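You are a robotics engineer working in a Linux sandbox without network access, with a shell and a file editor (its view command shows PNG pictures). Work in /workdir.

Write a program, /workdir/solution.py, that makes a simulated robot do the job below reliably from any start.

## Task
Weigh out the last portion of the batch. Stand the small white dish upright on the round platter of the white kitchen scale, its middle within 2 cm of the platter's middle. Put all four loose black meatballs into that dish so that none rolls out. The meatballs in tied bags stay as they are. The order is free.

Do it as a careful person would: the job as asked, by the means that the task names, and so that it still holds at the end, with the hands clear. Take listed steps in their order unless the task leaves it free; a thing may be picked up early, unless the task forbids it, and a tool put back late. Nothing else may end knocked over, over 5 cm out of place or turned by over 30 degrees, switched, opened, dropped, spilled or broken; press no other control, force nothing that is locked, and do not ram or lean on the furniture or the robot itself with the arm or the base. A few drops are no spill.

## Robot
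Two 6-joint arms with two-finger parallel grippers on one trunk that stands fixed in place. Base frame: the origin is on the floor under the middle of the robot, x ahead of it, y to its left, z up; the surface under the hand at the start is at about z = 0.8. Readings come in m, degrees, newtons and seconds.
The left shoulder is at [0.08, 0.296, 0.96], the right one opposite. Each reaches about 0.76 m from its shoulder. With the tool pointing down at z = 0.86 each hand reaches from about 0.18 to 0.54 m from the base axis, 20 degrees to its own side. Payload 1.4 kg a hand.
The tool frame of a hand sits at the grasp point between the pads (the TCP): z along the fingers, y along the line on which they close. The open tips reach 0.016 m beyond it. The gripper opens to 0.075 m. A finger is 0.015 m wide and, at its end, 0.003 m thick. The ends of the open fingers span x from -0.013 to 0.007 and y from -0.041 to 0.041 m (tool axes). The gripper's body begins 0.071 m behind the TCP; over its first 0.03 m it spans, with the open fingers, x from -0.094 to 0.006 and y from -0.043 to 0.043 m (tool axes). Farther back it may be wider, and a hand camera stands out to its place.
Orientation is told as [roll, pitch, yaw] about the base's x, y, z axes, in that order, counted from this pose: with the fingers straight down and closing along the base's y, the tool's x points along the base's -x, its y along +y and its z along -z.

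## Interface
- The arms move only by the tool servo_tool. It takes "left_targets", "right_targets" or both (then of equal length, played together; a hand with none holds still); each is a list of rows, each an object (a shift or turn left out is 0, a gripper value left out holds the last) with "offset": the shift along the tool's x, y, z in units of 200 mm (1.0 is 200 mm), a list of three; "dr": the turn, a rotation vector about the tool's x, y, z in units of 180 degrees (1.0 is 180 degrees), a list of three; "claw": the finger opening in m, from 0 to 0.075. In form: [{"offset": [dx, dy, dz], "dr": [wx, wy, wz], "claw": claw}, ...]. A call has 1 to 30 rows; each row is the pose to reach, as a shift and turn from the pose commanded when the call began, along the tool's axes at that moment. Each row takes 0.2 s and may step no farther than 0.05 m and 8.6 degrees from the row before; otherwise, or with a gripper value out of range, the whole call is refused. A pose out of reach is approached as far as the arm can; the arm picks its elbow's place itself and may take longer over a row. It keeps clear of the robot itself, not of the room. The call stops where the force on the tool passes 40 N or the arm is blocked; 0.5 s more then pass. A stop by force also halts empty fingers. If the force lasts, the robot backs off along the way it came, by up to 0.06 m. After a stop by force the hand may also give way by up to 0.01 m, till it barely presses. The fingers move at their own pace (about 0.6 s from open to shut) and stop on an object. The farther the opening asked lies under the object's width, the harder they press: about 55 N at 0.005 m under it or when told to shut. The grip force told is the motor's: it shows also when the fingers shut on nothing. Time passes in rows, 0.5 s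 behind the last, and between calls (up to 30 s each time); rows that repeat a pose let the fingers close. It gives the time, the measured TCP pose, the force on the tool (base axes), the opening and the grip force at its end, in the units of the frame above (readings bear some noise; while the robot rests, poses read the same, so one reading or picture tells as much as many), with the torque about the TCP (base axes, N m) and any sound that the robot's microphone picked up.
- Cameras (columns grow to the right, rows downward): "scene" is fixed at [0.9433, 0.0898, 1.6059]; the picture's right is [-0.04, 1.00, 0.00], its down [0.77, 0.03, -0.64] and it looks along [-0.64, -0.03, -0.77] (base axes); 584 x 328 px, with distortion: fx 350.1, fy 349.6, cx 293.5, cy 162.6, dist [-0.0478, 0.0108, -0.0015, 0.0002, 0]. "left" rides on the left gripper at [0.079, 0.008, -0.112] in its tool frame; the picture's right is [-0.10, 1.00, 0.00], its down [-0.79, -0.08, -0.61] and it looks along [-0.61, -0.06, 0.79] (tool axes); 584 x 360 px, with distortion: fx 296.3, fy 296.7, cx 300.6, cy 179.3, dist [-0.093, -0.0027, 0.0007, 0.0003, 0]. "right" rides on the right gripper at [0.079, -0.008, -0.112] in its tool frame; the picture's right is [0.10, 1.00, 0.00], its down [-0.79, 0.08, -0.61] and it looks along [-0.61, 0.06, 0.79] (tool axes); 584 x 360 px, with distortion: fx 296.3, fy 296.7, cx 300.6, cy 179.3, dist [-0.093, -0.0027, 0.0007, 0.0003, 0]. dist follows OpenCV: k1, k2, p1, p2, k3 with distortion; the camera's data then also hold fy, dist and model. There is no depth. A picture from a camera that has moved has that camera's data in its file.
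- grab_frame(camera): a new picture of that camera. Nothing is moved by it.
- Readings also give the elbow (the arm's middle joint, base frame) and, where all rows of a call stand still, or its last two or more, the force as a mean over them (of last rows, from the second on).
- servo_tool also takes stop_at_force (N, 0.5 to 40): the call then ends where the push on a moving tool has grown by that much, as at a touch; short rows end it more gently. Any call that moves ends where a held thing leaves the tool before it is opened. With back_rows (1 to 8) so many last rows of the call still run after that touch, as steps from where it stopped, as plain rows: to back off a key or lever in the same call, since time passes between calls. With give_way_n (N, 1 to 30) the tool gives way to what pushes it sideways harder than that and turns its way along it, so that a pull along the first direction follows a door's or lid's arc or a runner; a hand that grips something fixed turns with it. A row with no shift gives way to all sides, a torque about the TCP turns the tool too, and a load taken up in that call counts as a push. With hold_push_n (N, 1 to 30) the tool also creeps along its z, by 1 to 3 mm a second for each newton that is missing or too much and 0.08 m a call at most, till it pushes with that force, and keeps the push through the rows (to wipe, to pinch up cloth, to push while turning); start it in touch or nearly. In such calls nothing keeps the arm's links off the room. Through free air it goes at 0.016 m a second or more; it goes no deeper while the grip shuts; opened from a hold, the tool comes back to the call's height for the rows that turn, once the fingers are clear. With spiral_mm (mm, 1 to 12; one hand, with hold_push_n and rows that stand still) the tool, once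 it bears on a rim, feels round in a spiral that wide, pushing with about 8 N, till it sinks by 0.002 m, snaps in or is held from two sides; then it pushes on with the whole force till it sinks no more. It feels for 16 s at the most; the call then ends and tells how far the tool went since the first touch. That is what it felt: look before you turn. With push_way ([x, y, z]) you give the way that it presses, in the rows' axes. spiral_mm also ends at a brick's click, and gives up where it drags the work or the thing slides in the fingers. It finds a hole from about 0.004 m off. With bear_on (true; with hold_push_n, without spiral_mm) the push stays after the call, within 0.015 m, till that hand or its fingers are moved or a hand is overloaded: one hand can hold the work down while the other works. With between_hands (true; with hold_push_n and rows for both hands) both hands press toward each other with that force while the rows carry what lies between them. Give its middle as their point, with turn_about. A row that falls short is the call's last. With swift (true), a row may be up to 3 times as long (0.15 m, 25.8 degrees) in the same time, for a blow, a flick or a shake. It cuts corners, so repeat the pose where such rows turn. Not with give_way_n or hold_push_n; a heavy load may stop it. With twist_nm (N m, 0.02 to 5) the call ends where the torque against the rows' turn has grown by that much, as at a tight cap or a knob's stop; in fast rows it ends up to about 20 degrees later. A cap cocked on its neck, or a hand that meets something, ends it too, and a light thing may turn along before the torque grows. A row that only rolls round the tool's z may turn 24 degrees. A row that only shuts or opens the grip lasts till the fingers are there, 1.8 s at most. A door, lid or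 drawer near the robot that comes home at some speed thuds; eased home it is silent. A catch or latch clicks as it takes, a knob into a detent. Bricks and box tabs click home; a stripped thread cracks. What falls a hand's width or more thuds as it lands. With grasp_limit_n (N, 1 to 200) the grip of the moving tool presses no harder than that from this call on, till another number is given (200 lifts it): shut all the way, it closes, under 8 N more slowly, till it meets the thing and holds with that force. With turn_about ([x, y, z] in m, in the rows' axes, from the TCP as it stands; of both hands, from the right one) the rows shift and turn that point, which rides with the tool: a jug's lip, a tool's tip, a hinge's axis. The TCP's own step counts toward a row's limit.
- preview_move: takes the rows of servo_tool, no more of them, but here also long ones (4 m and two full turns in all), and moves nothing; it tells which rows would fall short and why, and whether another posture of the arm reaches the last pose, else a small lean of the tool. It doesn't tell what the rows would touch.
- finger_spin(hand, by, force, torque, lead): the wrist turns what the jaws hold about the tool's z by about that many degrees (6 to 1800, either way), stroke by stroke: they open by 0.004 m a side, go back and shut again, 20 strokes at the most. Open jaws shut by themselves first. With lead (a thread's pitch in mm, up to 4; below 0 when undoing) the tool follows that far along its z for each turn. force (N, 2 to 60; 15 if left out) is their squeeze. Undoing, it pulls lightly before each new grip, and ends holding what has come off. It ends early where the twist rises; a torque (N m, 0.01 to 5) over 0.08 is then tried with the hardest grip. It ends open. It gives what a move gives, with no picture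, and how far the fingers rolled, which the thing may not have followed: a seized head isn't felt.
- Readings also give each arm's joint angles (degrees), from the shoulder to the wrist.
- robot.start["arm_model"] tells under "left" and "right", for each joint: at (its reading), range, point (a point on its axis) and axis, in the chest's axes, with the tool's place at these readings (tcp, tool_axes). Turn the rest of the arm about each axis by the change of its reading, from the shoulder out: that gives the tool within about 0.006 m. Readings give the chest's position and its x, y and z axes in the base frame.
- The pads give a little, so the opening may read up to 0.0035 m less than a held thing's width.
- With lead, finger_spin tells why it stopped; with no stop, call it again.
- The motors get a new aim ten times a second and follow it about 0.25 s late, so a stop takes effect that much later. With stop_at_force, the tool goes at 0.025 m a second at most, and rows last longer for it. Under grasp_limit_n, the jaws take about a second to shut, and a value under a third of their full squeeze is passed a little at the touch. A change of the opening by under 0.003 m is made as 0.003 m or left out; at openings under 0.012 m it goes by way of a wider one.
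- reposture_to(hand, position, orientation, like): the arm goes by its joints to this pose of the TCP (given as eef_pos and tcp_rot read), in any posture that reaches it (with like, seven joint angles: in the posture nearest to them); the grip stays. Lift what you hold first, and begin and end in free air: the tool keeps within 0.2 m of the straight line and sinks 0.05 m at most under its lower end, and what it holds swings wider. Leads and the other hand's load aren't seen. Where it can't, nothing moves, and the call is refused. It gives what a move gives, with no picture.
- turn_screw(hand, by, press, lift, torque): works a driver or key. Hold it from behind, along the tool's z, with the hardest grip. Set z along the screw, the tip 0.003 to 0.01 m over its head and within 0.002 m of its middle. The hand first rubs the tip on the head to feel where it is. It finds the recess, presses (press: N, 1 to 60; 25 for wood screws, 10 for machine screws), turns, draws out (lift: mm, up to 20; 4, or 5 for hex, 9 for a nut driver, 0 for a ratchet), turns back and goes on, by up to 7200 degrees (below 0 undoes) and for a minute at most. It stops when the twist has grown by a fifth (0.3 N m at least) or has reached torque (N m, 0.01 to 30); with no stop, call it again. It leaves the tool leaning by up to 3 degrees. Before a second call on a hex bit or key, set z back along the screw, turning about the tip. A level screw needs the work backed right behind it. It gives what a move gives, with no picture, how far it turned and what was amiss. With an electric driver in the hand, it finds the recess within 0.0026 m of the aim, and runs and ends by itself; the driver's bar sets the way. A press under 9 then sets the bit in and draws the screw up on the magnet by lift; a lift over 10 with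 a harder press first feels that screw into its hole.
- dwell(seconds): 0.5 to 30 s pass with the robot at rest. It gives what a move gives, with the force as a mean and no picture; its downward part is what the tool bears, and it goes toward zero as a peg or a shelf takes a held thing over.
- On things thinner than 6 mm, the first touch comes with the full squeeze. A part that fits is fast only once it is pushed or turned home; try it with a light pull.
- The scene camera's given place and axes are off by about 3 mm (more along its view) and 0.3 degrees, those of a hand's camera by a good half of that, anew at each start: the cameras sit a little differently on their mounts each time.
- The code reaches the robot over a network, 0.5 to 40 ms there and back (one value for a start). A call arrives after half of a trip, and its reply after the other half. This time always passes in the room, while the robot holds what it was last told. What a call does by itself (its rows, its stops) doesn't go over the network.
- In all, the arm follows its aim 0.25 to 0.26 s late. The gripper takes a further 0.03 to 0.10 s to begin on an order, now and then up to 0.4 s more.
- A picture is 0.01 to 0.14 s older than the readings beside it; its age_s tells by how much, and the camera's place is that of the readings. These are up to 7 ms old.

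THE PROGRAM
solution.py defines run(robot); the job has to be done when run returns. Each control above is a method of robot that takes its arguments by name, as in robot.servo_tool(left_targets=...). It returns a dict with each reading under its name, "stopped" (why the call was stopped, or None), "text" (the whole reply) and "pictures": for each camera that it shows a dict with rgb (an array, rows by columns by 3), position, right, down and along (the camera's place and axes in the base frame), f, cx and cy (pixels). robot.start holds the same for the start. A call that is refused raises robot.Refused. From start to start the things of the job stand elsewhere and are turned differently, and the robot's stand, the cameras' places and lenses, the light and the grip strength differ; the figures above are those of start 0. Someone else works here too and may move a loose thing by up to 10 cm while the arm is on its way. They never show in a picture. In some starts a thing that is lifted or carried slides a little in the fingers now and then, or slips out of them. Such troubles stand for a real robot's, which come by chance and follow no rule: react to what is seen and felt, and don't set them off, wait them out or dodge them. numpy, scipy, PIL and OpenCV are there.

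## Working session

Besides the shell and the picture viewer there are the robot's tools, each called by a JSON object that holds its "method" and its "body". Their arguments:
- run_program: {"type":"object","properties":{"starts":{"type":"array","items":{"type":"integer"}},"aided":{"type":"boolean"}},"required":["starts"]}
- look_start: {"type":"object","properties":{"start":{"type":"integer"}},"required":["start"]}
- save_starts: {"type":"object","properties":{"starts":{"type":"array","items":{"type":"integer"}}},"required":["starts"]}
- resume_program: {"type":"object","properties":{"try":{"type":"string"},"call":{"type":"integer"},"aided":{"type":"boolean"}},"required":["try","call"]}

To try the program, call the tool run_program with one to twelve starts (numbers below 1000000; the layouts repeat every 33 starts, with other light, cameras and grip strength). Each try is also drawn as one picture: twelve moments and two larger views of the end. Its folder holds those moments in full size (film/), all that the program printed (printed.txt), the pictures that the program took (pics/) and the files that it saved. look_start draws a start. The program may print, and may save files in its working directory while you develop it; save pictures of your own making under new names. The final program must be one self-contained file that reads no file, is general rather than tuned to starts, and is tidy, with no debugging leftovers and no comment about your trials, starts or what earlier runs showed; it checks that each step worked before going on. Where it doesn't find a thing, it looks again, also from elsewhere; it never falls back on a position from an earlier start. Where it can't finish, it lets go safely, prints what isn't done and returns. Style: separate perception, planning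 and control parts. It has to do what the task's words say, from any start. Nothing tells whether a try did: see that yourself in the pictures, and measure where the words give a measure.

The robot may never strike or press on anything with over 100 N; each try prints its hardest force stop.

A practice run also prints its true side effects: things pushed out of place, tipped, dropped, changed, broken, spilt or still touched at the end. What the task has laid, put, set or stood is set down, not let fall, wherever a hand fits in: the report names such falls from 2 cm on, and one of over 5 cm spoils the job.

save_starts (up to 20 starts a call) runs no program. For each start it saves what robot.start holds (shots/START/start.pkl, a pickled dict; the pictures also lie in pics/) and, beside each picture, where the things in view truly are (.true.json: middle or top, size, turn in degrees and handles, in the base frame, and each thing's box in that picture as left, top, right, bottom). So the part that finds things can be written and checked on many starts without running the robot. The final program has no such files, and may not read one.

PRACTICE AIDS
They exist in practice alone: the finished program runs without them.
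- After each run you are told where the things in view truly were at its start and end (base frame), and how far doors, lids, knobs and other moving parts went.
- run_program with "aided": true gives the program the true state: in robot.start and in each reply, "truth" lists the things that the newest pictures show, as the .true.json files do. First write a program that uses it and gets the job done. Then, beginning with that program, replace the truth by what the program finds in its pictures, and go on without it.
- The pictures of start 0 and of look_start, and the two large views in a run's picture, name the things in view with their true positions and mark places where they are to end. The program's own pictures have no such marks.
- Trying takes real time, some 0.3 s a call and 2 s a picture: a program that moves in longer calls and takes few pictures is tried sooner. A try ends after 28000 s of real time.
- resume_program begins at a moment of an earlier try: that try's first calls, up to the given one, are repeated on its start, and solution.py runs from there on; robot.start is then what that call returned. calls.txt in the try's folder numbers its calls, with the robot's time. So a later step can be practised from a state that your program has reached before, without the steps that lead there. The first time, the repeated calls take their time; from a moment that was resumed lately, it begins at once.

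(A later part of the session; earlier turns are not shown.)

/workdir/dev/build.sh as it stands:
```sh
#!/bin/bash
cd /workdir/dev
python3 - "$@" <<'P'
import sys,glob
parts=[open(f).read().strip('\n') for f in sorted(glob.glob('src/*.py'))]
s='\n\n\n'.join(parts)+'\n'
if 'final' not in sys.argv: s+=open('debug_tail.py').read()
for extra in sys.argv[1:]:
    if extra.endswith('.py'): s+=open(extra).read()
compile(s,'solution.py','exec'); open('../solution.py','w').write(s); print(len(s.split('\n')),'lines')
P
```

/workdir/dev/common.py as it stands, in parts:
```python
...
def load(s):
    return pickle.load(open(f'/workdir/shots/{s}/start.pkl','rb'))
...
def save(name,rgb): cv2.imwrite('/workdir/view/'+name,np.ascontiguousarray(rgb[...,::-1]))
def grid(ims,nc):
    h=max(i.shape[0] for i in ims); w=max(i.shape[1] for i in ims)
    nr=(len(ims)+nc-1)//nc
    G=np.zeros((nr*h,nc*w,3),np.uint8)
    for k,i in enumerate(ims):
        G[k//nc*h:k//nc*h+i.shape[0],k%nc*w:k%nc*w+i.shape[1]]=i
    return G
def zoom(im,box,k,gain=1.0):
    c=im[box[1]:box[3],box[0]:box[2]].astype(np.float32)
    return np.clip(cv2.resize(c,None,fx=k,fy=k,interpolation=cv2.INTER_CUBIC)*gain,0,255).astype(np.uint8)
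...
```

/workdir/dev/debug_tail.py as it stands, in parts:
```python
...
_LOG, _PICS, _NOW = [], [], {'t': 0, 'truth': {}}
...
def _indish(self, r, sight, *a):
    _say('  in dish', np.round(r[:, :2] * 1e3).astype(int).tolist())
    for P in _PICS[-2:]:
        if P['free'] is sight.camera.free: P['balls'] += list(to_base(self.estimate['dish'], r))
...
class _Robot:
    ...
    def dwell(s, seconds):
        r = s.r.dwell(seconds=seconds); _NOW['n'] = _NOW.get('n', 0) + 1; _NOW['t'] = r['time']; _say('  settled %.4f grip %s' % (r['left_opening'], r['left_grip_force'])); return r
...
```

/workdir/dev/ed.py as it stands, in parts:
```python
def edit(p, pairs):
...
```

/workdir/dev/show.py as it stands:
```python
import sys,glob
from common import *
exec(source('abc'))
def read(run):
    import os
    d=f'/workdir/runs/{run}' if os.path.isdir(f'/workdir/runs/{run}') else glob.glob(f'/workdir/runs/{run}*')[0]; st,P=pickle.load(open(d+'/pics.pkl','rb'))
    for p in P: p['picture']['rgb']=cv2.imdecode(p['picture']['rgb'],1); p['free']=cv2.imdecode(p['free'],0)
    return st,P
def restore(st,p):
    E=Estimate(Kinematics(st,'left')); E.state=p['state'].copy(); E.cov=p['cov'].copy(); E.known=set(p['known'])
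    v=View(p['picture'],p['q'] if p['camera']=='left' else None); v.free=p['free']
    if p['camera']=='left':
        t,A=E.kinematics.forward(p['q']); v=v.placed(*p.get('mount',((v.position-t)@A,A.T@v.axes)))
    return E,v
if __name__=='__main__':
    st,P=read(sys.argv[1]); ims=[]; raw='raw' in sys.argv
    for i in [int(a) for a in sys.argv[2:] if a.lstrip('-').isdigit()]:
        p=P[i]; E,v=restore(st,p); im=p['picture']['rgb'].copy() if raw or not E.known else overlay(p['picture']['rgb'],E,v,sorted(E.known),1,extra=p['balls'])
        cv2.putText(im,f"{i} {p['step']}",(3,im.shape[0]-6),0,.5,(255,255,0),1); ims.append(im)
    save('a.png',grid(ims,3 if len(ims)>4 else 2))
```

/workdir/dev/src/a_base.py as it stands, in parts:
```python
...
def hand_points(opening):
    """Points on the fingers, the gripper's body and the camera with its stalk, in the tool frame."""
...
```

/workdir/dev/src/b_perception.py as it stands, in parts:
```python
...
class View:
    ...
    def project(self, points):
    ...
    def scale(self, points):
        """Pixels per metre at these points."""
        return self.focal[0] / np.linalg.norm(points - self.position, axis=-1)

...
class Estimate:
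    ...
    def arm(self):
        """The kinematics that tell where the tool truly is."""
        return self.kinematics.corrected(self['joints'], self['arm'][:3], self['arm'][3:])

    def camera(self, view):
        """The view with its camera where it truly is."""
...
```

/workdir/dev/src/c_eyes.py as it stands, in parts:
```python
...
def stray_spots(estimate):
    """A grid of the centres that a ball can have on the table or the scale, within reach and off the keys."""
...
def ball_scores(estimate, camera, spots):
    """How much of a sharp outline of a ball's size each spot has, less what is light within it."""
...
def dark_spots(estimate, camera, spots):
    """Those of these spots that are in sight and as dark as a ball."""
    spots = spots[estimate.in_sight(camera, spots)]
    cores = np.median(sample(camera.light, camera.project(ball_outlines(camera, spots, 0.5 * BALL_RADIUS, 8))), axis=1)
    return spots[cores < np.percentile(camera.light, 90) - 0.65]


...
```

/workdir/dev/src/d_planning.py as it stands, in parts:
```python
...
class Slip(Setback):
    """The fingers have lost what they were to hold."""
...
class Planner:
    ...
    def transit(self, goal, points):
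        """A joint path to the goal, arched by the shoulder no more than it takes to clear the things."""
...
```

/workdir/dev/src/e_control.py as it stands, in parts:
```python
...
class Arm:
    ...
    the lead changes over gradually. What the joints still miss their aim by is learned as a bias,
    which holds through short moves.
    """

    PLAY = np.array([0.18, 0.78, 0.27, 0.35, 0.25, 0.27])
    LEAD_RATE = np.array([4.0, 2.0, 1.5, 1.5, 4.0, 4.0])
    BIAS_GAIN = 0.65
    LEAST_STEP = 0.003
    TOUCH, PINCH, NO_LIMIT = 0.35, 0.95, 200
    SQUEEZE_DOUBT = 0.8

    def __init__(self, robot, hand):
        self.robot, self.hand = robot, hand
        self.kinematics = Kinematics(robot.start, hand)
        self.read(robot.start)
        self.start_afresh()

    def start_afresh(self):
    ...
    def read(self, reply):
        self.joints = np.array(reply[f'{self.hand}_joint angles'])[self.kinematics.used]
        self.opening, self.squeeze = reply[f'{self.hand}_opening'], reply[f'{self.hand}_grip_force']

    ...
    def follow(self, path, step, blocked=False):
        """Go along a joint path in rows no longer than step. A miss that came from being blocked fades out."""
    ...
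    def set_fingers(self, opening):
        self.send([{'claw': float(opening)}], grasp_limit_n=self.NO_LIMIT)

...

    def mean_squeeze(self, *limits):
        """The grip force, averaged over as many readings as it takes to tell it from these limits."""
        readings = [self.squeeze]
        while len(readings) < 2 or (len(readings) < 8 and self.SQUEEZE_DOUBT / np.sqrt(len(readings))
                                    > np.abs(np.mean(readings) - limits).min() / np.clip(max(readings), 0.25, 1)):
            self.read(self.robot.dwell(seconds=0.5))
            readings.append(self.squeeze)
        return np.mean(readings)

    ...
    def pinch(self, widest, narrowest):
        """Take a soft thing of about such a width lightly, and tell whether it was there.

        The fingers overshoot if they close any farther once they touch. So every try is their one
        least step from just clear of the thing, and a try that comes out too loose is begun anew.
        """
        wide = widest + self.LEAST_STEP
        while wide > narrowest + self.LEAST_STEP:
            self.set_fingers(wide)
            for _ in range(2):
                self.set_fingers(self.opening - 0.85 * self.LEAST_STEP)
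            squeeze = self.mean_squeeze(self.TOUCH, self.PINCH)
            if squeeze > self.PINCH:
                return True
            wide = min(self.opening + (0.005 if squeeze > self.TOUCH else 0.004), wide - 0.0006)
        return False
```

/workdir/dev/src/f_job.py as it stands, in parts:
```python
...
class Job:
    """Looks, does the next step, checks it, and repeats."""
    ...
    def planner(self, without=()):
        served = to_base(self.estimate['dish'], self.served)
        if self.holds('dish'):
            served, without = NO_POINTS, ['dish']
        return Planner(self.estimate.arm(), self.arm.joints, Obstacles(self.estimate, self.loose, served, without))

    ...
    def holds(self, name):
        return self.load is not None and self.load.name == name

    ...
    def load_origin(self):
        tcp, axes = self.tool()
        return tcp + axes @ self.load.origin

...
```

```bash
cd /workdir/dev; cp -r src src_bak_100; python3 - <<'P'
from ed import edit
edit('src/e_control.py',[
("""    TOUCH, PINCH, NO_LIMIT = 0.35, 0.95, 200
""","""    TOUCH, PINCH, NO_LIMIT = 0.22, 0.75, 200
"""),
(("    def mean_squeeze(self","        return False"),'''    def presses(self, force):
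        """Whether the grip force is above this, by the mean of as many readings as their noise calls for."""
        readings = [self.squeeze]
        while len(readings) < 8 and abs(np.mean(readings) - force) < self.SQUEEZE_DOUBT / np.sqrt(len(readings)):
            self.read(self.robot.dwell(seconds=0.5))
            readings.append(self.squeeze)
        return np.mean(readings) > force

    def grips(self):
        return self.presses(self.TOUCH)

    def close_a_step(self):
        self.set_fingers(self.opening - 0.85 * self.LEAST_STEP)

    def pinch(self, widest, narrowest):
        """Take a soft thing of about such a width lightly, and tell whether it was there.

        The fingers overshoot if they close any farther once they touch. So every try is their one least
        step from clear of the thing, and a try that comes out too loose is begun anew, a little narrower.
        """
        clear, enough = widest, self.PINCH
        for _ in range(16):
            self.set_fingers(clear + self.LEAST_STEP)
            self.close_a_step()
            if self.squeeze > self.TOUCH:
                clear, enough = self.opening + 0.001, max(0.8 * enough, 2 * self.TOUCH)
                continue
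            self.close_a_step()
            if self.presses(enough):
                return True
            clear = self.opening + self.LEAST_STEP - 0.001
            if clear < narrowest:
                break
'''),
])
P
tail -45 src/e_control.py; cat ed.py; grep -v "claw\|settled\|move left" ../runs/098_start2/dbg.txt | sed -n 1,48p | cut -c1-200
```

```text
        if np.linalg.norm(np.subtract(*self.kinematics.forward(np.array([path[-1], self.joints]))[0])) > 0.025:
            raise Setback('the hand did not arrive')

    def set_fingers(self, opening):
        self.send([{'claw': float(opening)}], grasp_limit_n=self.NO_LIMIT)

    def shut(self, force):
        """Close the fingers on a hard thing with no more than this force, and let them settle."""
        self.send([{'claw': 0.0}], grasp_limit_n=force)
        self.read(self.robot.dwell(seconds=0.7))

    def presses(self, force):
        """Whether the grip force is above this, by the mean of as many readings as their noise calls for."""
        readings = [self.squeeze]
        while len(readings) < 8 and abs(np.mean(readings) - force) < self.SQUEEZE_DOUBT / np.sqrt(len(readings)):
            self.read(self.robot.dwell(seconds=0.5))
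            readings.append(self.squeeze)
        return np.mean(readings) > force

    def grips(self):
        return self.presses(self.TOUCH)

    def close_a_step(self):
        self.set_fingers(self.opening - 0.85 * self.LEAST_STEP)

    def pinch(self, widest, narrowest):
        """Take a soft thing of about such a width lightly, and tell whether it was there.

        The fingers overshoot if they close any farther once they touch. So every try is their one least
        step from clear of the thing, and a try that comes out too loose is begun anew, a little narrower.
        """
        clear, enough = widest, self.PINCH
        for _ in range(16):
            self.set_fingers(clear + self.LEAST_STEP)
            self.close_a_step()
            if self.squeeze > self.TOUCH:
                clear, enough = self.opening + 0.001, max(0.8 * enough, 2 * self.TOUCH)
                continue
            self.close_a_step()
            if self.presses(enough):
                return True
            clear = self.opening + self.LEAST_STEP - 0.001
            if clear < narrowest:
                break
        return False
def edit(p, pairs):
    s=open(p).read()
    for a,b in pairs:
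        if isinstance(a,tuple):
            i=s.index(a[0]); j=s.index(a[1],i); s=s[:i]+b+s[j:]
        else:
            assert s.count(a)==1,(p,a,s.count(a)); s=s.replace(a,b)
    open(p,'w').write(s)
   2.8   move right [ 269.9 -400.4 1002.2] miss [-0.1 -0.4  2.2] F [3.7, -1.3, 2.7] open 0.0752 sq 0.0 sag [-0.2  0.4  0.2 -0.1 -0.4  0. ]
   2.8 == survey call 1
   4.7 LOOK #0 scene arm [0. 0. 0.] 0.0deg d[369.1, 181.1, 800.0] d0.68 s0.80 t0.83 
   4.7 LOOK #1 left arm [-5.1 -0.4  0.4] 3.0deg d[-0.2, 0.3, -0.1] f0.80 / d0.97 s0.90 t0.91 
   4.7   balls tray [[582, 226, 815], [540, 171, 814], [569, 116, 814], [533, 229, 814]]
   4.7   balls tray [[584, 227, 814], [570, 117, 815], [538, 231, 815]]
   4.7   in dish []
   4.7 == take_dish call 4
   4.7   plan take_dish at [368.9 181.4 799.9] off [-22.6 -35.3  35.9] tilt 10 lean 10 open 28 room 19.1 q [ 33.  30. 101.  51. 100.  -0.]
  11.5 LOOK #2 left arm [-1.   0.5 -1.2] 0.2deg  d0.07 s0.91 t0.72 / d0.07 s0.91 t0.74 / s0.91 t0.72 MISSED {'dish'}
  11.5 LOOK #3 scene arm [ 0.1 -0.2  0. ] 0.1deg  d0.06 s0.84 t0.81 / s0.84 t0.81 MISSED {'dish'}
  11.5 SETBACK the dish is not where it was < move_dish take_dish reach_for confirm
  11.5 == recover call 8
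  13.8 == survey call 9
  16.7 LOOK #4 scene arm [ 0.  -0.6  0. ] 0.0deg d[-73.1, -62.9, 0.2] d0.07 s0.80 t0.83 / s0.80 t0.83 / d0.69 s0.80 t0.83 
  16.7 LOOK #5 left arm [ 0.  -1.   0.9] 0.3deg d[-1.8, -0.4, -0.1] f0.87 / d0.86 s0.88 t0.90 
  16.7   balls tray [[584, 226, 814], [542, 171, 814], [571, 117, 815], [535, 229, 814]]
  16.7   balls tray [[584, 227, 814], [539, 229, 815], [571, 115, 815]]
  16.7   in dish []
  16.7 == take_dish call 13
  16.7   plan take_dish at [294.3 117.5 799.9] off [12.5 40.  35.8] tilt 10 lean -10 open 28 room 19.1 q [ 23.  22. 114.  45.  80.   1.]
  21.0 LOOK #6 left arm [-0.3 -0.   0.6] 0.1deg d[-0.2, 0.6, 0.1] d0.99 s0.88 
  21.0   plan take_dish at [294.2 118.1 800. ] off [12.4 40.1 35.8] tilt 10 lean -10 open 28 room 19.1 q [ 23.  22. 114.  45.  80.   0.]
  24.3 LOOK #7 left arm [0.2 1.2 0.1] 0.4deg d[-0.4, -0.1, 0.1] d0.94 s0.91 
  27.1   LANDED [-0.2  0.2 -0.1] ang 0.7 F [0.0, 0.2, 1.6]
  31.8 LOOK #8 left arm [ 0.1 -0.2  0.6] 0.3deg d[-0.5, 1.8, -1.8] d0.91 s0.91 
  31.8   in hand [ -2.4 -30.2  46.5] up [  3.  -17.8 -98.4] tilt [-1.1 -0.6] foot [292.9 120.4 821.6]
  31.8 == stand_dish call 25
  31.8   plan set_dish at [462.  -80.  838.3] off [-22.5  30.6  40.4] tilt 10 lean -10 open 20 room 22.4 q [36. 58. 43. 71. 85. 68.]
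  34.7 TEXT stopped in row 8 (left hand): the held thing left the tool; the commanded pose is now the measured one ['stopped in row 8 (left hand): the held thing left the tool; the commanded pose is n
  35.7 SETBACK stopped in row 8 (left hand): the held thing left the tool; the commanded pose is now the measured one < move_dish stand_dish hover travel follow move
  35.7 == recover call 27
  37.7 == survey call 29
  40.8 LOOK #9 scene arm [0.1 0.2 0. ] 0.0deg d[64.4, -31.3, -21.6] d0.04 s0.80 t0.82 / s0.80 t0.82 / d0.72 s0.80 t0.82 
  40.8 LOOK #10 left arm [-1.5 -2.1 -1.3] 0.6deg d[0.2, -1.3, 0.2] f0.32 / d0.95 s0.90 t0.82 
  40.8   balls tray [[584, 226, 814], [542, 170, 815], [571, 117, 814], [536, 228, 814]]
  40.8   balls tray [[584, 226, 814], [545, 171, 815], [571, 115, 814]]
  40.8   in dish []
  40.8 == take_dish call 33
  40.8   plan take_dish at [357.4  87.7 800.2] off [12.4 40.  35.9] tilt 10 lean -10 open 28 room 19.4 q [23. 35. 93. 53. 80.  1.]
  45.0 LOOK #11 left arm [ 1.1  0.6 -0.5] 0.3deg d[0.1, 0.3, 0.0] d0.90 s0.89 t0.90 
  45.0   plan take_dish at [357.5  88.  800.2] off [12.3 40.  35.8] tilt 10 lean -10 open 28 room 19.4 q [23. 35. 93. 53. 80.  1.]
  48.5 LOOK #12 left arm [0.7 1.1 0.2] 0.3deg d[-0.1, -0.1, 0.0] d0.86 s0.88 
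  51.0   LANDED [ 0.2 -0.2 -0.1] ang 0.3 F [0.3, 0.9, 1.4]
  55.4 LOOK #13 left arm [ 0.3 -0.1 -0.3] 0.1deg d[1.0, 1.1, -3.5] d0.94 s0.89 
  55.4   in hand [ -1.3 -31.8  45.5] up [  2.3 -12.3 -99.2] tilt [-3.5  0.4] foot [354.8  88.9 821. ]
  55.4 == stand_dish call 45
  55.4   plan set_dish at [461.9 -79.8 838.3] off [-27.1  25.5  41.2] tilt 7 lean -7 open 20 room 23.7 q [38. 58. 42. 74. 88. 81.]
```

```bash
cd /workdir/runs; grep -n -A4 "TEXT" 098_start2/dbg.txt | cut -c1-260 | head; for f in $(grep -l "left the tool" 0[5-9]*/dbg.txt 100*/dbg.txt); do echo "## $f"; grep -m1 -A2 "TEXT.*left the tool" $f | cut -c1-60 | tr '\n' '|'; echo; done | head -40; grep -n "^2[5-9]" 098_start2/calls.txt | cut -c1-200
```

```text
45:  34.7 TEXT stopped in row 8 (left hand): the held thing left the tool; the commanded pose is now the measured one ['stopped in row 8 (left hand): the held thing left the tool; the commanded pose is now the measured one']
46-  35.7   settled 0.0000 grip 0.1
47-  35.7 SETBACK stopped in row 8 (left hand): the held thing left the tool; the commanded pose is now the measured one < move_dish stand_dish hover travel follow move
48-  35.7 == recover call 27
49-  36.6   claw 0.020 -> 0.0200 grip 0.1
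## 098_start2/dbg.txt
  34.7 TEXT stopped in row 8 (left hand): the held thing lef|  35.7   settled 0.0000 grip 0.1|  35.7 SETBACK stopped in row 8 (left hand): the held thing |
25:25 31.8 s grab_frame
26:26 34.7 s servo_tool
27:27 35.7 s dwell
28:28 36.6 s servo_tool
29:29 37.7 s servo_tool
```

```bash
cd /workdir/dev; python3 - <<'P'
import re
s=open('debug_tail.py').read()
print('balls_in_dish' in s, '_indish(self, r, sight, *a)' in s)
P
cat > x_drop.py <<'P'

_travel = Job.travel
def _travel2(self, goal):
    if 'rnd' not in _NOW:
        _NOW['rnd'] = np.random.default_rng(int(abs(sum(self.arm.robot.start['left_eef_pos'])) * 1e6)); _NOW['drops'] = 0
        _NOW['when'] = int(_NOW['rnd'].integers(0, 4))
    if self.holds(_WHAT) and _NOW['drops'] < _TIMES and (_WHAT == 'dish' or self.delivered >= _NOW['when']) and np.abs(goal - self.arm.joints).max() > 12:
        _NOW['drops'] += 1
        path = self.planner().transit(goal, np.vstack([hand_points(self.arm.opening), self.load.points]))
        f = _NOW['rnd'].uniform(*_SHARE)
        self.arm.follow(path[:int(f * len(path))], 0.016)
        print('hook lets go at', np.round(self.load_origin() * 1e3), 'share %.2f' % f, 'after', self.delivered)
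        self.arm.set_fingers(self.arm.opening + 0.01)
        raise Slip('hook')
    _travel(self, goal)
Job.travel = _travel2
P
echo; printf '\n_WHAT, _TIMES, _SHARE = "ball", 1, (0.3, 0.9)\n' > x_p.py; ./build.sh x_drop.py x_p.py
```

```text
True True

1549 lines
```

{"method": "run_program", "body": {"starts": [22,27,28,29,12,25], "aided": true}}

```text
start 22: the program ran to its end; ended at 335 s after 255 calls; force stops 0; side effects: none; picture: runs/101_start22/film.png
truly, at the start (base frame, m): dip dish middle [0.351, 0.189, 0.815], turned 18.0 degrees; scale platter middle [0.465, -0.08, 0.834], turned -90.0 degrees; black meatball middle [0.546, 0.17, 0.814], turned -14.0 degrees; black meatball middle [0.575, 0.115, 0.814], turned -173.0 degrees; black meatball middle [0.539, 0.229, 0.814], turned 145.0 degrees; black meatball middle [0.588, 0.226, 0.815], turned -56.0 degrees; light key middle [0.349, -0.136, 0.828], slid to -0.0 (shut 0.0, open 0.001); tare key middle [0.349, -0.114, 0.828], slid to -0.0 (shut 0.0, open 0.001); power key middle [0.349, -0.092, 0.828], slid to -0.0 (shut 0.0, open 0.001); kitchen scale middle [0.43, -0.08, 0.816], turned -90.0 degrees; tied meatball bag middle [0.662, -0.267, 0.839], turned -90.0 degrees; zip bag of flour middle [0.543, -0.53, 0.828], turned -76.0 degrees; zip bag of flour middle [0.551, -0.536, 0.82], turned -83.0 degrees; zip bag of flour middle [0.559, -0.542, 0.812], turned -93.0 degrees; pack of plastic bags middle [0.669, -0.413, 0.811], turned -92.0 degrees; zip bag of flour middle [0.567, -0.546, 0.804], turned -86.0 degrees
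truly, at the end (base frame, m): dip dish middle [0.466, -0.085, 0.853], turned -73.0 degrees; scale platter middle [0.465, -0.08, 0.834], turned -90.0 degrees; black meatball middle [0.487, -0.085, 0.86], turned 12.0 degrees; black meatball middle [0.464, -0.102, 0.857], turned -92.0 degrees; black meatball middle [0.446, -0.083, 0.858], turned -123.0 degrees; black meatball middle [0.469, -0.065, 0.859], turned -103.0 degrees; power key middle [0.349, -0.092, 0.828], slid to -0.0 (shut 0.0, open 0.001); light key middle [0.349, -0.136, 0.828], slid to -0.0 (shut 0.0, open 0.001); kitchen scale middle [0.43, -0.08, 0.816], turned -90.0 degrees; tare key middle [0.349, -0.114, 0.828], slid to -0.0 (shut 0.0, open 0.001); zip bag of flour middle [0.543, -0.53, 0.828], turned -76.0 degrees; zip bag of flour middle [0.551, -0.536, 0.82], turned -83.0 degrees; steel tray middle [0.659, 0.18, 0.824], turned -93.0 degrees; zip bag of flour middle [0.559, -0.542, 0.812], turned -93.0 degrees; zip bag of flour middle [0.567, -0.546, 0.804], turned -86.0 degrees; pack of plastic bags middle [0.669, -0.413, 0.811], turned -92.0 degrees
truly, parts that move: light key slides from 0 (shut) to 1 (open) mm: -0 at the start, -0 to -0 on the way, -0 at the end; tare key slides from 0 (shut) to 1 (open) mm: -0 at the start, -0 to -0 on the way, -0 at the end; power key slides from 0 (shut) to 1 (open) mm: -0 at the start, -0 to -0 on the way, -0 at the end
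hook lets go at [514.  70. 898.] share 0.50 after 3
Setback: hook.
Done: the dish stands on the platter with all the meatballs.

start 27: the program ran to its end; ended at 342 s after 267 calls; force stops 0; side effects: meatball was pushed out of place; picture: runs/101_start27/film.png
truly, at the start (base frame, m): dip dish middle [0.334, 0.098, 0.815], turned -27.0 degrees; scale platter middle [0.465, -0.08, 0.834], turned -90.0 degrees; black meatball middle [0.546, 0.17, 0.814], turned -14.0 degrees; black meatball middle [0.575, 0.115, 0.814], turned -173.0 degrees; black meatball middle [0.539, 0.229, 0.814], turned 145.0 degrees; black meatball middle [0.588, 0.226, 0.815], turned -56.0 degrees; power key middle [0.349, -0.092, 0.828], slid to -0.0 (shut 0.0, open 0.001); tare key middle [0.349, -0.114, 0.828], slid to -0.0 (shut 0.0, open 0.001); light key middle [0.349, -0.136, 0.828], slid to -0.0 (shut 0.0, open 0.001); kitchen scale middle [0.43, -0.08, 0.816], turned -90.0 degrees; steel tray middle [0.659, 0.18, 0.825], turned -93.0 degrees
truly, at the end (base frame, m): dip dish middle [0.464, -0.081, 0.853], turned 30.0 degrees; scale platter middle [0.465, -0.08, 0.834], turned -90.0 degrees; black meatball middle [0.459, -0.067, 0.859], turned 76.0 degrees; black meatball middle [0.478, -0.095, 0.859], turned -162.0 degrees; black meatball middle [0.445, -0.09, 0.859], turned -29.0 degrees; steel tray middle [0.659, 0.18, 0.824], turned -93.0 degrees; black meatball middle [0.514, 0.083, 0.813], turned -38.0 degrees; light key middle [0.349, -0.136, 0.828], slid to -0.0 (shut 0.0, open 0.001); zip bag of flour middle [0.543, -0.53, 0.828], turned -76.0 degrees; tare key middle [0.349, -0.114, 0.828], slid to -0.0 (shut 0.0, open 0.001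); zip bag of flour middle [0.551, -0.536, 0.82], turned -83.0 degrees; power key middle [0.349, -0.092, 0.828], slid to -0.0 (shut 0.0, open 0.001); zip bag of flour middle [0.559, -0.542, 0.812], turned -93.0 degrees; zip bag of flour middle [0.567, -0.546, 0.804], turned -86.0 degrees; kitchen scale middle [0.43, -0.08, 0.816], turned -90.0 degrees; pack of plastic bags middle [0.669, -0.413, 0.811], turned -92.0 degrees
truly, parts that move: power key slides from 0 (shut) to 1 (open) mm: -0 at the start, -0 to -0 on the way, -0 at the end; tare key slides from 0 (shut) to 1 (open) mm: -0 at the start, -0 to -0 on the way, -0 at the end; light key slides from 0 (shut) to 1 (open) mm: -0 at the start, -0 to -0 on the way, -0 at the end
hook lets go at [512.  58. 892.] share 0.41 after 1
Setback: hook.
Not done: only 3 of the 4 meatballs are seen in the dish.

start 28: the program ran to its end; ended at 337 s after 269 calls; force stops 0; side effects: none; picture: runs/101_start28/film.png
truly, at the start (base frame, m): dip dish middle [0.274, 0.129, 0.815], turned -72.0 degrees; scale platter middle [0.465, -0.03, 0.834], turned -90.0 degrees; black meatball middle [0.546, 0.22, 0.814], turned -14.0 degrees; black meatball middle [0.575, 0.165, 0.814], turned -173.0 degrees; black meatball middle [0.539, 0.279, 0.814], turned 145.0 degrees; black meatball middle [0.588, 0.276, 0.815], turned -56.0 degrees; light key middle [0.349, -0.086, 0.828], slid to -0.0 (shut 0.0, open 0.001); zip bag of flour middle [0.543, -0.48, 0.828], turned -76.0 degrees; tare key middle [0.349, -0.064, 0.828], slid to -0.0 (shut 0.0, open 0.001); zip bag of flour middle [0.551, -0.486, 0.82], turned -83.0 degrees; zip bag of flour middle [0.559, -0.492, 0.812], turned -93.0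 degrees; power key middle [0.349, -0.042, 0.828], slid to -0.0 (shut 0.0, open 0.001); zip bag of flour middle [0.567, -0.496, 0.804], turned -86.0 degrees; kitchen scale middle [0.43, -0.03, 0.816], turned -90.0 degrees; tied meatball bag middle [0.662, -0.217, 0.839], turned -90.0 degrees; pack of plastic bags middle [0.669, -0.363, 0.811], turned -92.0 degrees
truly, at the end (base frame, m): dip dish middle [0.464, -0.032, 0.853], turned -35.0 degrees; scale platter middle [0.465, -0.03, 0.834], turned -90.0 degrees; black meatball middle [0.454, -0.049, 0.859], turned 175.0 degrees; black meatball middle [0.482, -0.042, 0.859], turned -122.0 degrees; black meatball middle [0.474, -0.016, 0.859], turned 36.0 degrees; black meatball middle [0.444, -0.024, 0.859], turned -74.0 degrees; power key middle [0.349, -0.042, 0.828], slid to -0.0 (shut 0.0, open 0.001); kitchen scale middle [0.43, -0.03, 0.816], turned -90.0 degrees; tare key middle [0.349, -0.064, 0.828], slid to -0.0 (shut 0.0, open 0.001); light key middle [0.349, -0.086, 0.828], slid to -0.0 (shut 0.0, open 0.001); zip bag of flour middle [0.543, -0.48, 0.828], turned -76.0 degrees; zip bag of flour middle [0.551, -0.486, 0.82], turned -83.0 degrees; zip bag of flour middle [0.559, -0.492, 0.812], turned -93.0 degrees; zip bag of flour middle [0.567, -0.496, 0.804], turned -86.0 degrees; steel tray middle [0.659, 0.23, 0.824], turned -93.0 degrees; pack of plastic bags middle [0.669, -0.363, 0.811], turned -92.0 degrees
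truly, parts that move: light key slides from 0 (shut) to 1 (open) mm: -0 at the start, -0 to -0 on the way, -0 at the end; tare key slides from 0 (shut) to 1 (open) mm: -0 at the start, -0 to -0 on the way, -0 at the end; power key slides from 0 (shut) to 1 (open) mm: -0 at the start, -0 to -0 on the way, -0 at the end
hook lets go at [515.  80. 897.] share 0.56 after 1
Setback: hook.
Done: the dish stands on the platter with all the meatballs.

start 29: the program ran to its end; ended at 344 s after 278 calls; force stops 0; side effects: none; picture: runs/101_start29/film.png
truly, at the start (base frame, m): dip dish middle [0.346, 0.226, 0.815], turned -121.0 degrees; scale platter middle [0.465, -0.08, 0.834], turned -90.0 degrees; black meatball middle [0.546, 0.17, 0.814], turned -14.0 degrees; black meatball middle [0.575, 0.115, 0.814], turned -173.0 degrees; black meatball middle [0.539, 0.229, 0.814], turned 145.0 degrees; black meatball middle [0.588, 0.226, 0.815], turned -56.0 degrees; light key middle [0.349, -0.136, 0.828], slid to -0.0 (shut 0.0, open 0.001); tare key middle [0.349, -0.114, 0.828], slid to -0.0 (shut 0.0, open 0.001); power key middle [0.349, -0.092, 0.828], slid to -0.0 (shut 0.0, open 0.001); kitchen scale middle [0.43, -0.08, 0.816], turned -90.0 degrees; tied meatball bag middle [0.662, -0.267, 0.839], turned -90.0 degrees; zip bag of flour middle [0.543, -0.53, 0.828], turned -76.0 degrees; zip bag of flour middle [0.551, -0.536, 0.82], turned -83.0 degrees; zip bag of flour middle [0.559, -0.542, 0.812], turned -93.0 degrees; pack of plastic bags middle [0.669, -0.413, 0.811], turned -92.0 degrees; zip bag of flour middle [0.567, -0.546, 0.804], turned -86.0 degrees
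truly, at the end (base frame, m): dip dish middle [0.464, -0.082, 0.853], turned 156.0 degrees; scale platter middle [0.465, -0.08, 0.834], turned -90.0 degrees; black meatball middle [0.455, -0.094, 0.859], turned -133.0 degrees; black meatball middle [0.481, -0.094, 0.859], turned -114.0 degrees; black meatball middle [0.472, -0.07, 0.858], turned 166.0 degrees; black meatball middle [0.446, -0.07, 0.86], turned -63.0 degrees; power key middle [0.349, -0.092, 0.828], slid to -0.0 (shut 0.0, open 0.001); kitchen scale middle [0.43, -0.08, 0.816], turned -90.0 degrees; tare key middle [0.349, -0.114, 0.828], slid to -0.0 (shut 0.0, open 0.001); light key middle [0.349, -0.136, 0.828], slid to -0.0 (shut 0.0, open 0.001); zip bag of flour middle [0.543, -0.53, 0.828], turned -76.0 degrees; zip bag of flour middle [0.551, -0.536, 0.82], turned -83.0 degrees; steel tray middle [0.659, 0.18, 0.824], turned -93.0 degrees; zip bag of flour middle [0.559, -0.542, 0.812], turned -93.0 degrees; zip bag of flour middle [0.567, -0.546, 0.804], turned -86.0 degrees; pack of plastic bags middle [0.669, -0.413, 0.811], turned -92.0 degrees
truly, parts that move: light key slides from 0 (shut) to 1 (open) mm: -0 at the start, -0 to -0 on the way, -0 at the end; tare key slides from 0 (shut) to 1 (open) mm: -0 at the start, -0 to -0 on the way, -0 at the end; power key slides from 0 (shut) to 1 (open) mm: -0 at the start, -0 to -0 on the way, -0 at the end
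hook lets go at [502.  19. 898.] share 0.63 after 1
Setback: hook.
Done: the dish stands on the platter with all the meatballs.

start 12: the program ran to its end; ended at 356 s after 282 calls; force stops 0; side effects: none; picture: runs/101_start12/film.png
truly, at the start (base frame, m): dip dish middle [0.48, 0.196, 0.815], turned 2.0 degrees; scale platter middle [0.515, -0.08, 0.834], turned -90.0 degrees; black meatball middle [0.596, 0.17, 0.814], turned -14.0 degrees; black meatball middle [0.625, 0.115, 0.814], turned -173.0 degrees; black meatball middle [0.589, 0.229, 0.814], turned 145.0 degrees; black meatball middle [0.638, 0.226, 0.815], turned -56.0 degrees; power key middle [0.399, -0.092, 0.828], slid to -0.0 (shut 0.0, open 0.001); tare key middle [0.399, -0.114, 0.828], slid to -0.0 (shut 0.0, open 0.001); light key middle [0.399, -0.136, 0.828], slid to -0.0 (shut 0.0, open 0.001); kitchen scale middle [0.48, -0.08, 0.816], turned -90.0 degrees; freezer lid middle [0.318, 0.79, 0.908], turned to -0.0 degrees (shut 0.0, open 85.0)
truly, at the end (base frame, m): dip dish middle [0.514, -0.082, 0.853], turned -103.0 degrees; scale platter middle [0.515, -0.08, 0.834], turned -90.0 degrees; black meatball middle [0.503, -0.097, 0.859], turned 48.0 degrees; black meatball middle [0.532, -0.094, 0.86], turned -150.0 degrees; black meatball middle [0.531, -0.069, 0.859], turned 158.0 degrees; black meatball middle [0.502, -0.065, 0.86], turned -76.0 degrees; power key middle [0.399, -0.092, 0.828], slid to -0.0 (shut 0.0, open 0.001); light key middle [0.399, -0.136, 0.828], slid to -0.0 (shut 0.0, open 0.001); kitchen scale middle [0.48, -0.08, 0.816], turned -90.0 degrees; tare key middle [0.399, -0.114, 0.828], slid to -0.0 (shut 0.0,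 open 0.001); zip bag of flour middle [0.593, -0.53, 0.828], turned -76.0 degrees; zip bag of flour middle [0.601, -0.536, 0.82], turned -83.0 degrees; steel tray middle [0.709, 0.18, 0.824], turned -93.0 degrees; zip bag of flour middle [0.609, -0.542, 0.812], turned -93.0 degrees; zip bag of flour middle [0.617, -0.546, 0.804], turned -86.0 degrees
truly, parts that move: power key slides from 0 (shut) to 1 (open) mm: -0 at the start, -0 to -0 on the way, -0 at the end; tare key slides from 0 (shut) to 1 (open) mm: -0 at the start, -0 to -0 on the way, -0 at the end; light key slides from 0 (shut) to 1 (open) mm: -0 at the start, -0 to -0 on the way, -0 at the end; freezer lid turns from 0 (shut) to 85 (open) degrees: -0 at the start, -0 to -0 on the way, -0 at the end
Setback: the dish is not where it was.
hook lets go at [541.   8. 907.] share 0.65 after 1
Setback: hook.
Done: the dish stands on the platter with all the meatballs.

start 25: the program ran to its end; ended at 349 s after 255 calls; force stops 0; side effects: none; picture: runs/101_start25/film.png
truly, at the start (base frame, m): dip dish middle [0.471, 0.198, 0.815], turned -85.0 degrees; scale platter middle [0.565, -0.08, 0.834], turned -90.0 degrees; black meatball middle [0.646, 0.17, 0.814], turned -14.0 degrees; black meatball middle [0.675, 0.115, 0.814], turned -173.0 degrees; black meatball middle [0.639, 0.229, 0.814], turned 145.0 degrees; black meatball middle [0.688, 0.226, 0.815], turned -56.0 degrees; light key middle [0.449, -0.136, 0.828], slid to -0.0 (shut 0.0, open 0.001); tare key middle [0.449, -0.114, 0.828], slid to -0.0 (shut 0.0, open 0.001); power key middle [0.449, -0.092, 0.828], slid to -0.0 (shut 0.0, open 0.001); kitchen scale middle [0.53, -0.08, 0.816], turned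 -90.0 degrees; zip bag of flour middle [0.643, -0.53, 0.828], turned -76.0 degrees; zip bag of flour middle [0.651, -0.536, 0.82], turned -83.0 degrees; zip bag of flour middle [0.659, -0.542, 0.812], turned -93.0 degrees; zip bag of flour middle [0.667, -0.546, 0.804], turned -86.0 degrees; tied meatball bag middle [0.762, -0.267, 0.839], turned -90.0 degrees; pack of plastic bags middle [0.769, -0.413, 0.811], turned -92.0 degrees
truly, at the end (base frame, m): dip dish middle [0.564, -0.081, 0.853], turned 164.0 degrees; scale platter middle [0.565, -0.08, 0.834], turned -90.0 degrees; black meatball middle [0.546, -0.074, 0.859], turned -34.0 degrees; black meatball middle [0.572, -0.064, 0.857], turned -121.0 degrees; black meatball middle [0.584, -0.088, 0.859], turned 109.0 degrees; black meatball middle [0.561, -0.098, 0.858], turned -1.0 degrees; power key middle [0.449, -0.092, 0.828], slid to -0.0 (shut 0.0, open 0.001); tare key middle [0.449, -0.114, 0.828], slid to -0.0 (shut 0.0, open 0.001); kitchen scale middle [0.53, -0.08, 0.816], turned -90.0 degrees; light key middle [0.449, -0.136, 0.828], slid to -0.0 (shut 0.0, open 0.001); zip bag of flour middle [0.643, -0.53, 0.828], turned -76.0 degrees; zip bag of flour middle [0.651, -0.536, 0.82], turned -83.0 degrees; steel tray middle [0.759, 0.18, 0.824], turned -93.0 degrees
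truly, parts that move: light key slides from 0 (shut) to 1 (open) mm: -0 at the start, -0 to -0 on the way, -0 at the end; tare key slides from 0 (shut) to 1 (open) mm: -0 at the start, -0 to -0 on the way, -0 at the end; power key slides from 0 (shut) to 1 (open) mm: -0 at the start, -0 to -0 on the way, -0 at the end
hook lets go at [652. 116. 887.] share 0.38 after 2
Setback: hook.
Done: the dish stands on the platter with all the meatballs.
```

```bash
cd /workdir/dev; grep -v "claw\|settled\|move left" ../runs/101_start27/dbg.txt | sed -n '/SETBACK/,$p' | head -60 | cut -c1-170; for s in 22 28 29 12 25; do grep -h "strays\|SETBACK" ../runs/101_start$s/dbg.txt | cut -c1-100; done; python3 t_pin.py | grep "^101"; cat t_stray2.py | head -30
```

```text
 138.1 SETBACK hook < move_ball serve_ball hover _travel2
 138.1 == recover call 102
 139.2 == survey call 103
 143.1 LOOK #16 scene arm [ 0.  0. -0.] 0.0deg d[-0.2, 1.0, 0.0] d0.83 s0.76 t0.96 
 143.1 LOOK #17 left arm [-2.   0.1 -0.5] 0.4deg  f0.95 / s0.85 t0.90 
 143.1   balls tray [[591, 224, 815], [541, 227, 814]]
 143.1   balls tray [[592, 224, 814], [545, 226, 814]]
 143.1   in dish [[12, -16]]
 143.1   balls strays []
 146.6 LOOK #18 scene arm [-0.1  0.   0. ] 0.0deg d[-2.6, -1.4, -0.0] d0.89 t0.95 
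 146.6 LOOK #19 left arm [-0.2  1.3 -2.1] 0.2deg d[1.7, -0.9, 0.1] f0.66 / d0.95 
 146.6   balls tray [[591, 224, 815], [541, 227, 814]]
 146.6   balls tray []
 146.6   balls strays []
 150.1 LOOK #20 scene arm [ 0.   0.3 -0. ] 0.1deg d[0.7, 2.0, -0.0] d0.84 s0.75 t0.86 
 150.1 LOOK #21 left arm [-0.9 -1.4  2.5] 0.3deg d[0.1, -0.0, 0.0] f0.64 / d0.70 s0.71 t0.70 
 150.1   balls tray [[591, 224, 815], [542, 225, 814]]
 150.1   balls tray [[593, 224, 814]]
 150.1   balls strays []
 153.8 LOOK #22 scene arm [-0.1  0.   0. ] 0.0deg d[-0.9, -0.4, -0.0] d0.65 s0.74 t0.92 
 153.8 LOOK #23 left arm [-0.1  0.  -1.4] 0.3deg d[0.2, -1.5, 0.0] f0.72 / d0.76 s0.85 
 153.8   balls tray [[591, 224, 815], [542, 227, 815]]
 153.8   balls tray []
 153.8   balls strays []
 158.4 LOOK #24 scene arm [-0.   0.2 -0. ] 0.0deg d[0.5, 1.7, 0.0] d0.79 s0.76 t0.92 
 158.4 LOOK #25 left arm [1.4 0.  1.4] 0.4deg d[-0.8, -1.7, 0.1] f0.48 / d0.79 s0.86 t0.74 
 158.4   balls tray [[591, 224, 814], [542, 227, 814]]
 158.4   balls tray [[591, 225, 814]]
 158.4   balls strays []
 162.5 LOOK #26 scene arm [ 0.1 -0.1  0.1] 0.0deg d[0.9, 1.8, 0.0] d0.81 s0.75 t0.93 
 162.5 LOOK #27 left arm [-0.9  0.5 -2.5] 0.2deg d[-0.7, -1.2, 0.0] f0.40 / d0.72 s0.87 t0.76 
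 162.5   balls tray [[591, 224, 814], [542, 227, 814]]
 162.5   balls tray [[591, 224, 814]]
 162.5   balls strays []
 166.8 LOOK #28 scene arm [0. 0. 0.] 0.0deg d[0.7, 1.1, -0.0] d0.82 s0.76 t0.90 
 166.8 LOOK #29 left arm [-0.7 -1.6  2.7] 0.4deg  f0.66 / t0.88 
 166.8   balls tray [[591, 224, 814], [541, 228, 815]]
 166.8   balls tray [[592, 224, 814], [542, 226, 815]]
 166.8   balls strays []
 166.8 == take_ball call 125
 166.8   plan take_ball at [590.9 223.9 814.5] off [-4.3 -0.1  8.2] tilt 15 lean 0 open 44 room 7.5 q [ 9. 66. 37. 62. 93.  5.]
 170.8 LOOK #30 left arm [ 2.5 -0.6  0.4] 0.5deg b[0.0, -0.3, 0.0] b1.00 t0.84 
 170.8   plan take_ball at [590.9 223.6 814.5] off [-4.3 -0.1  8.2] tilt 15 lean 0 open 44 room 7.6 q [ 9. 65. 41. 60. 93.  5.]
 174.2 LOOK #31 left arm [ 0.6 -1.4 -0.5] 0.3deg b[-0.0, -0.1, -0.0] b1.00 t0.74 
 176.9   LANDED [-0.2 -0.4  1.3] ang 0.6 F [-15.0, 1.7, -0.1]
 202.0   PINCHED True 0.0252 dq [-0.1  0.4 -0.6  0.3  0.  -0.4]
 206.3 == serve_ball call 161
 206.3   spot [-16.2 -12.   29.9] held [-1.7 -0.   9.4]
 206.3   plan serve_ball at [468.6 -82.3 838.7] off [-20.9 -12.9  38.1] tilt 22 lean -12 open 34 room 4.0 q [ 46.  56.  47.  61. 105.  73.]
 212.9 LOOK #32 left arm [-1.5  1.9 -2.6] 0.5deg d[0.0, -0.2, 0.0] d0.89 t0.70 
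 215.3 LOOK #33 left arm [-1.4 -0.8  0.2] 0.3deg d[-0.0, -0.3, 0.0] d0.90 s0.66 t0.90 
 217.8   LANDED [0.9 0.4 0.1] ang 1.1 F [2.7, -3.8, 1.3]
 221.9 == survey call 170
 226.3 LOOK #34 scene arm [-0. -0.  0.] 0.0deg d[0.2, 0.5, -0.0] d0.81 s0.77 t0.91 
 226.3 LOOK #35 left arm [-0.1  0.2  1.2] 0.5deg d[0.4, -1.2, 0.0] f0.30 / d0.75 s0.88 t0.77 
 226.3   balls tray [[541, 227, 814]]
 226.3   balls tray []
 226.3   in dish [[12, -14], [-18, -10]]
 226.3   balls strays []
 229.9 LOOK #36 scene arm [-0.2 -0.1 -0. ] 0.0deg d[-2.9, 0.1, 0.0] d0.95 s0.69 t0.91 
 251.8 SETBACK hook < move_ball serve_ball hover _travel2
 256.2   balls strays [[491, 4, 813], [184, -64, 813]]
 136.2 SETBACK hook < move_ball serve_ball hover _travel2
 140.6   balls strays [[539, 74, 813]]
 141.5 SETBACK hook < move_ball serve_ball hover _travel2
 145.9   balls strays [[513, 19, 813]]
  13.7 SETBACK the dish is not where it was < move_dish take_dish reach_for confirm
 152.6 SETBACK hook < move_ball serve_ball hover _travel2
 157.6   balls strays [[529, 23, 813]]
 207.2 SETBACK hook < move_ball serve_ball hover _travel2
101 12 28.7/0.0>25.8/0.23 | 27.9/0.1>24.8/0.41 | 26.9/0.1>24.1/0.79 SB  hook < move_ball serve_ball hover _trav
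101 22 28.5/0.0>25.7/0.33 | 27.7/0.0>24.6/0.43 | 26.5/0.2>22.6/2.10 SB  hook < move_ball serve_ball hover _trav
101 25 29.0/0.1>26.2/0.34 | 28.2/0.0>25.3/0.71 | 27.3/0.1>24.4/1.90 
101 25 29.9/0.0>27.1/0.05 | 29.0/0.1>26.2/0.10 | 28.2/0.1>25.3/0.91 SB  hook < move_ball serve_ball hover _trav
101 27 28.9/0.1>25.9/0.38 | 28.1/0.0>25.2/0.75 | 27.0/0.0>24.4/1.37 SB  hook < move_ball serve_ball hover _trav
101 28 28.7/0.0>25.8/0.33 | 27.8/0.0>24.9/0.62 | 27.0/0.1>24.1/1.10 SB  hook < move_ball serve_ball hover _trav
101 29 29.0/0.1>26.1/0.27 | 28.1/0.1>25.2/0.47 | 27.1/0.1>24.4/1.12 SB  hook < move_ball serve_ball hover _trav
from show import *
from multiprocessing import Pool
import time, show
np.set_printoptions(precision=2,suppress=True,linewidth=200)
_pk=peaks
def peaks(spots,scores,least):
    return [(np.round(c*1e3).astype(int).tolist(),round(float(scores[np.linalg.norm(spots-c,axis=1)<.007].max()),2)) for c in _pk(spots,scores,least)]
show.peaks=peaks
def one(run):
  st,P=read(run); out=[]
  S=[i for i,p in enumerate(P) if p['camera']=='scene' and p['step']=='survey' and P[i+1]['camera']=='left' and P[i+1]['step']=='survey'][:7]
  for a in S:
      E0,v0=restore(st,P[a]); E,v=restore(st,P[a+1]); t=time.time()
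      sp=resting_spots(E,'elsewhere'); sc=E.camera(v0)
      pass
      r=find_balls(E,E.camera(v),sp,.62)
      if r: out.append('%s %d %d %s'%(run,a,len(sp),r[:3]))
  return out
if __name__=='__main__':
  with Pool(2) as pool:
    for o in pool.map(one,sys.argv[1:]):
      if o: print('\n'.join(o))
```

```bash
cd /workdir/dev; cat > t_s27.py <<'P'
from show import *
st,P=read(sys.argv[1]); ball=np.array(eval(sys.argv[2])); ims=[]
for i in map(int,sys.argv[3:]):
    p=P[i]; E,v=restore(st,p); cam=E.camera(v); u=cam.project(ball); r=cam.scale(ball)*.07
    box=[int(max(0,x)) for x in (u[0]-r,u[1]-r,u[0]+r,u[1]+r)]; k=260/(2*r)
    sp=stray_spots(E); near=sp[np.linalg.norm(sp-ball,axis=1)<.007]
    print(i,p['camera'],u.round(),'spots',len(near),'dark',len(dark_spots(E,cam,near)) if len(near) else 0,'score %.2f'%(ball_scores(E,cam,near).max() if len(near) else -1))
    try: ims.append(zoom(p['picture']['rgb'],box,k,1.6))
    except Exception: pass
save('a.png',grid(ims,5))
P
python3 t_s27.py 101_start27 "[.514,.083,.813]" 12 16 17 18 20 21 23 25 27 29; grep -n "LOOK.*scene" ../runs/101_start27/dbg.txt | head -5 | cut -c1-60
```

```text
12 scene [296. 251.] spots 38 dark 0 score 0.03
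16 scene [296. 251.] spots 38 dark 0 score 0.01
17 left [317. 148.] spots 38 dark 38 score 0.26
18 scene [296. 251.] spots 38 dark 0 score 0.02
20 scene [295. 251.] spots 38 dark 0 score 0.04
21 left [181.  65.] spots 38 dark 0 score 0.07
23 left [482. -61.] spots 38 dark 0 score 0.00
25 left [217. 209.] spots 38 dark 0 score 0.00
27 left [421. 138.] spots 38 dark 38 score 0.24
29 left [105.  55.] spots 38 dark 13 score 0.34
4:   6.0 LOOK #0 scene arm [0. 0. 0.] 0.0deg d[340.3, 96.2, 
42:  38.2 LOOK #6 scene arm [-0.  -0.4  0.1] 0.0deg d[-0.9, 
87:  87.1 LOOK #12 scene arm [ 0.1 -0.   0.1] 0.1deg d[1.5, 
148: 143.1 LOOK #16 scene arm [ 0.  0. -0.] 0.0deg d[-0.2, 1
155: 146.6 LOOK #18 scene arm [-0.1  0.   0. ] 0.0deg d[-2.6
```

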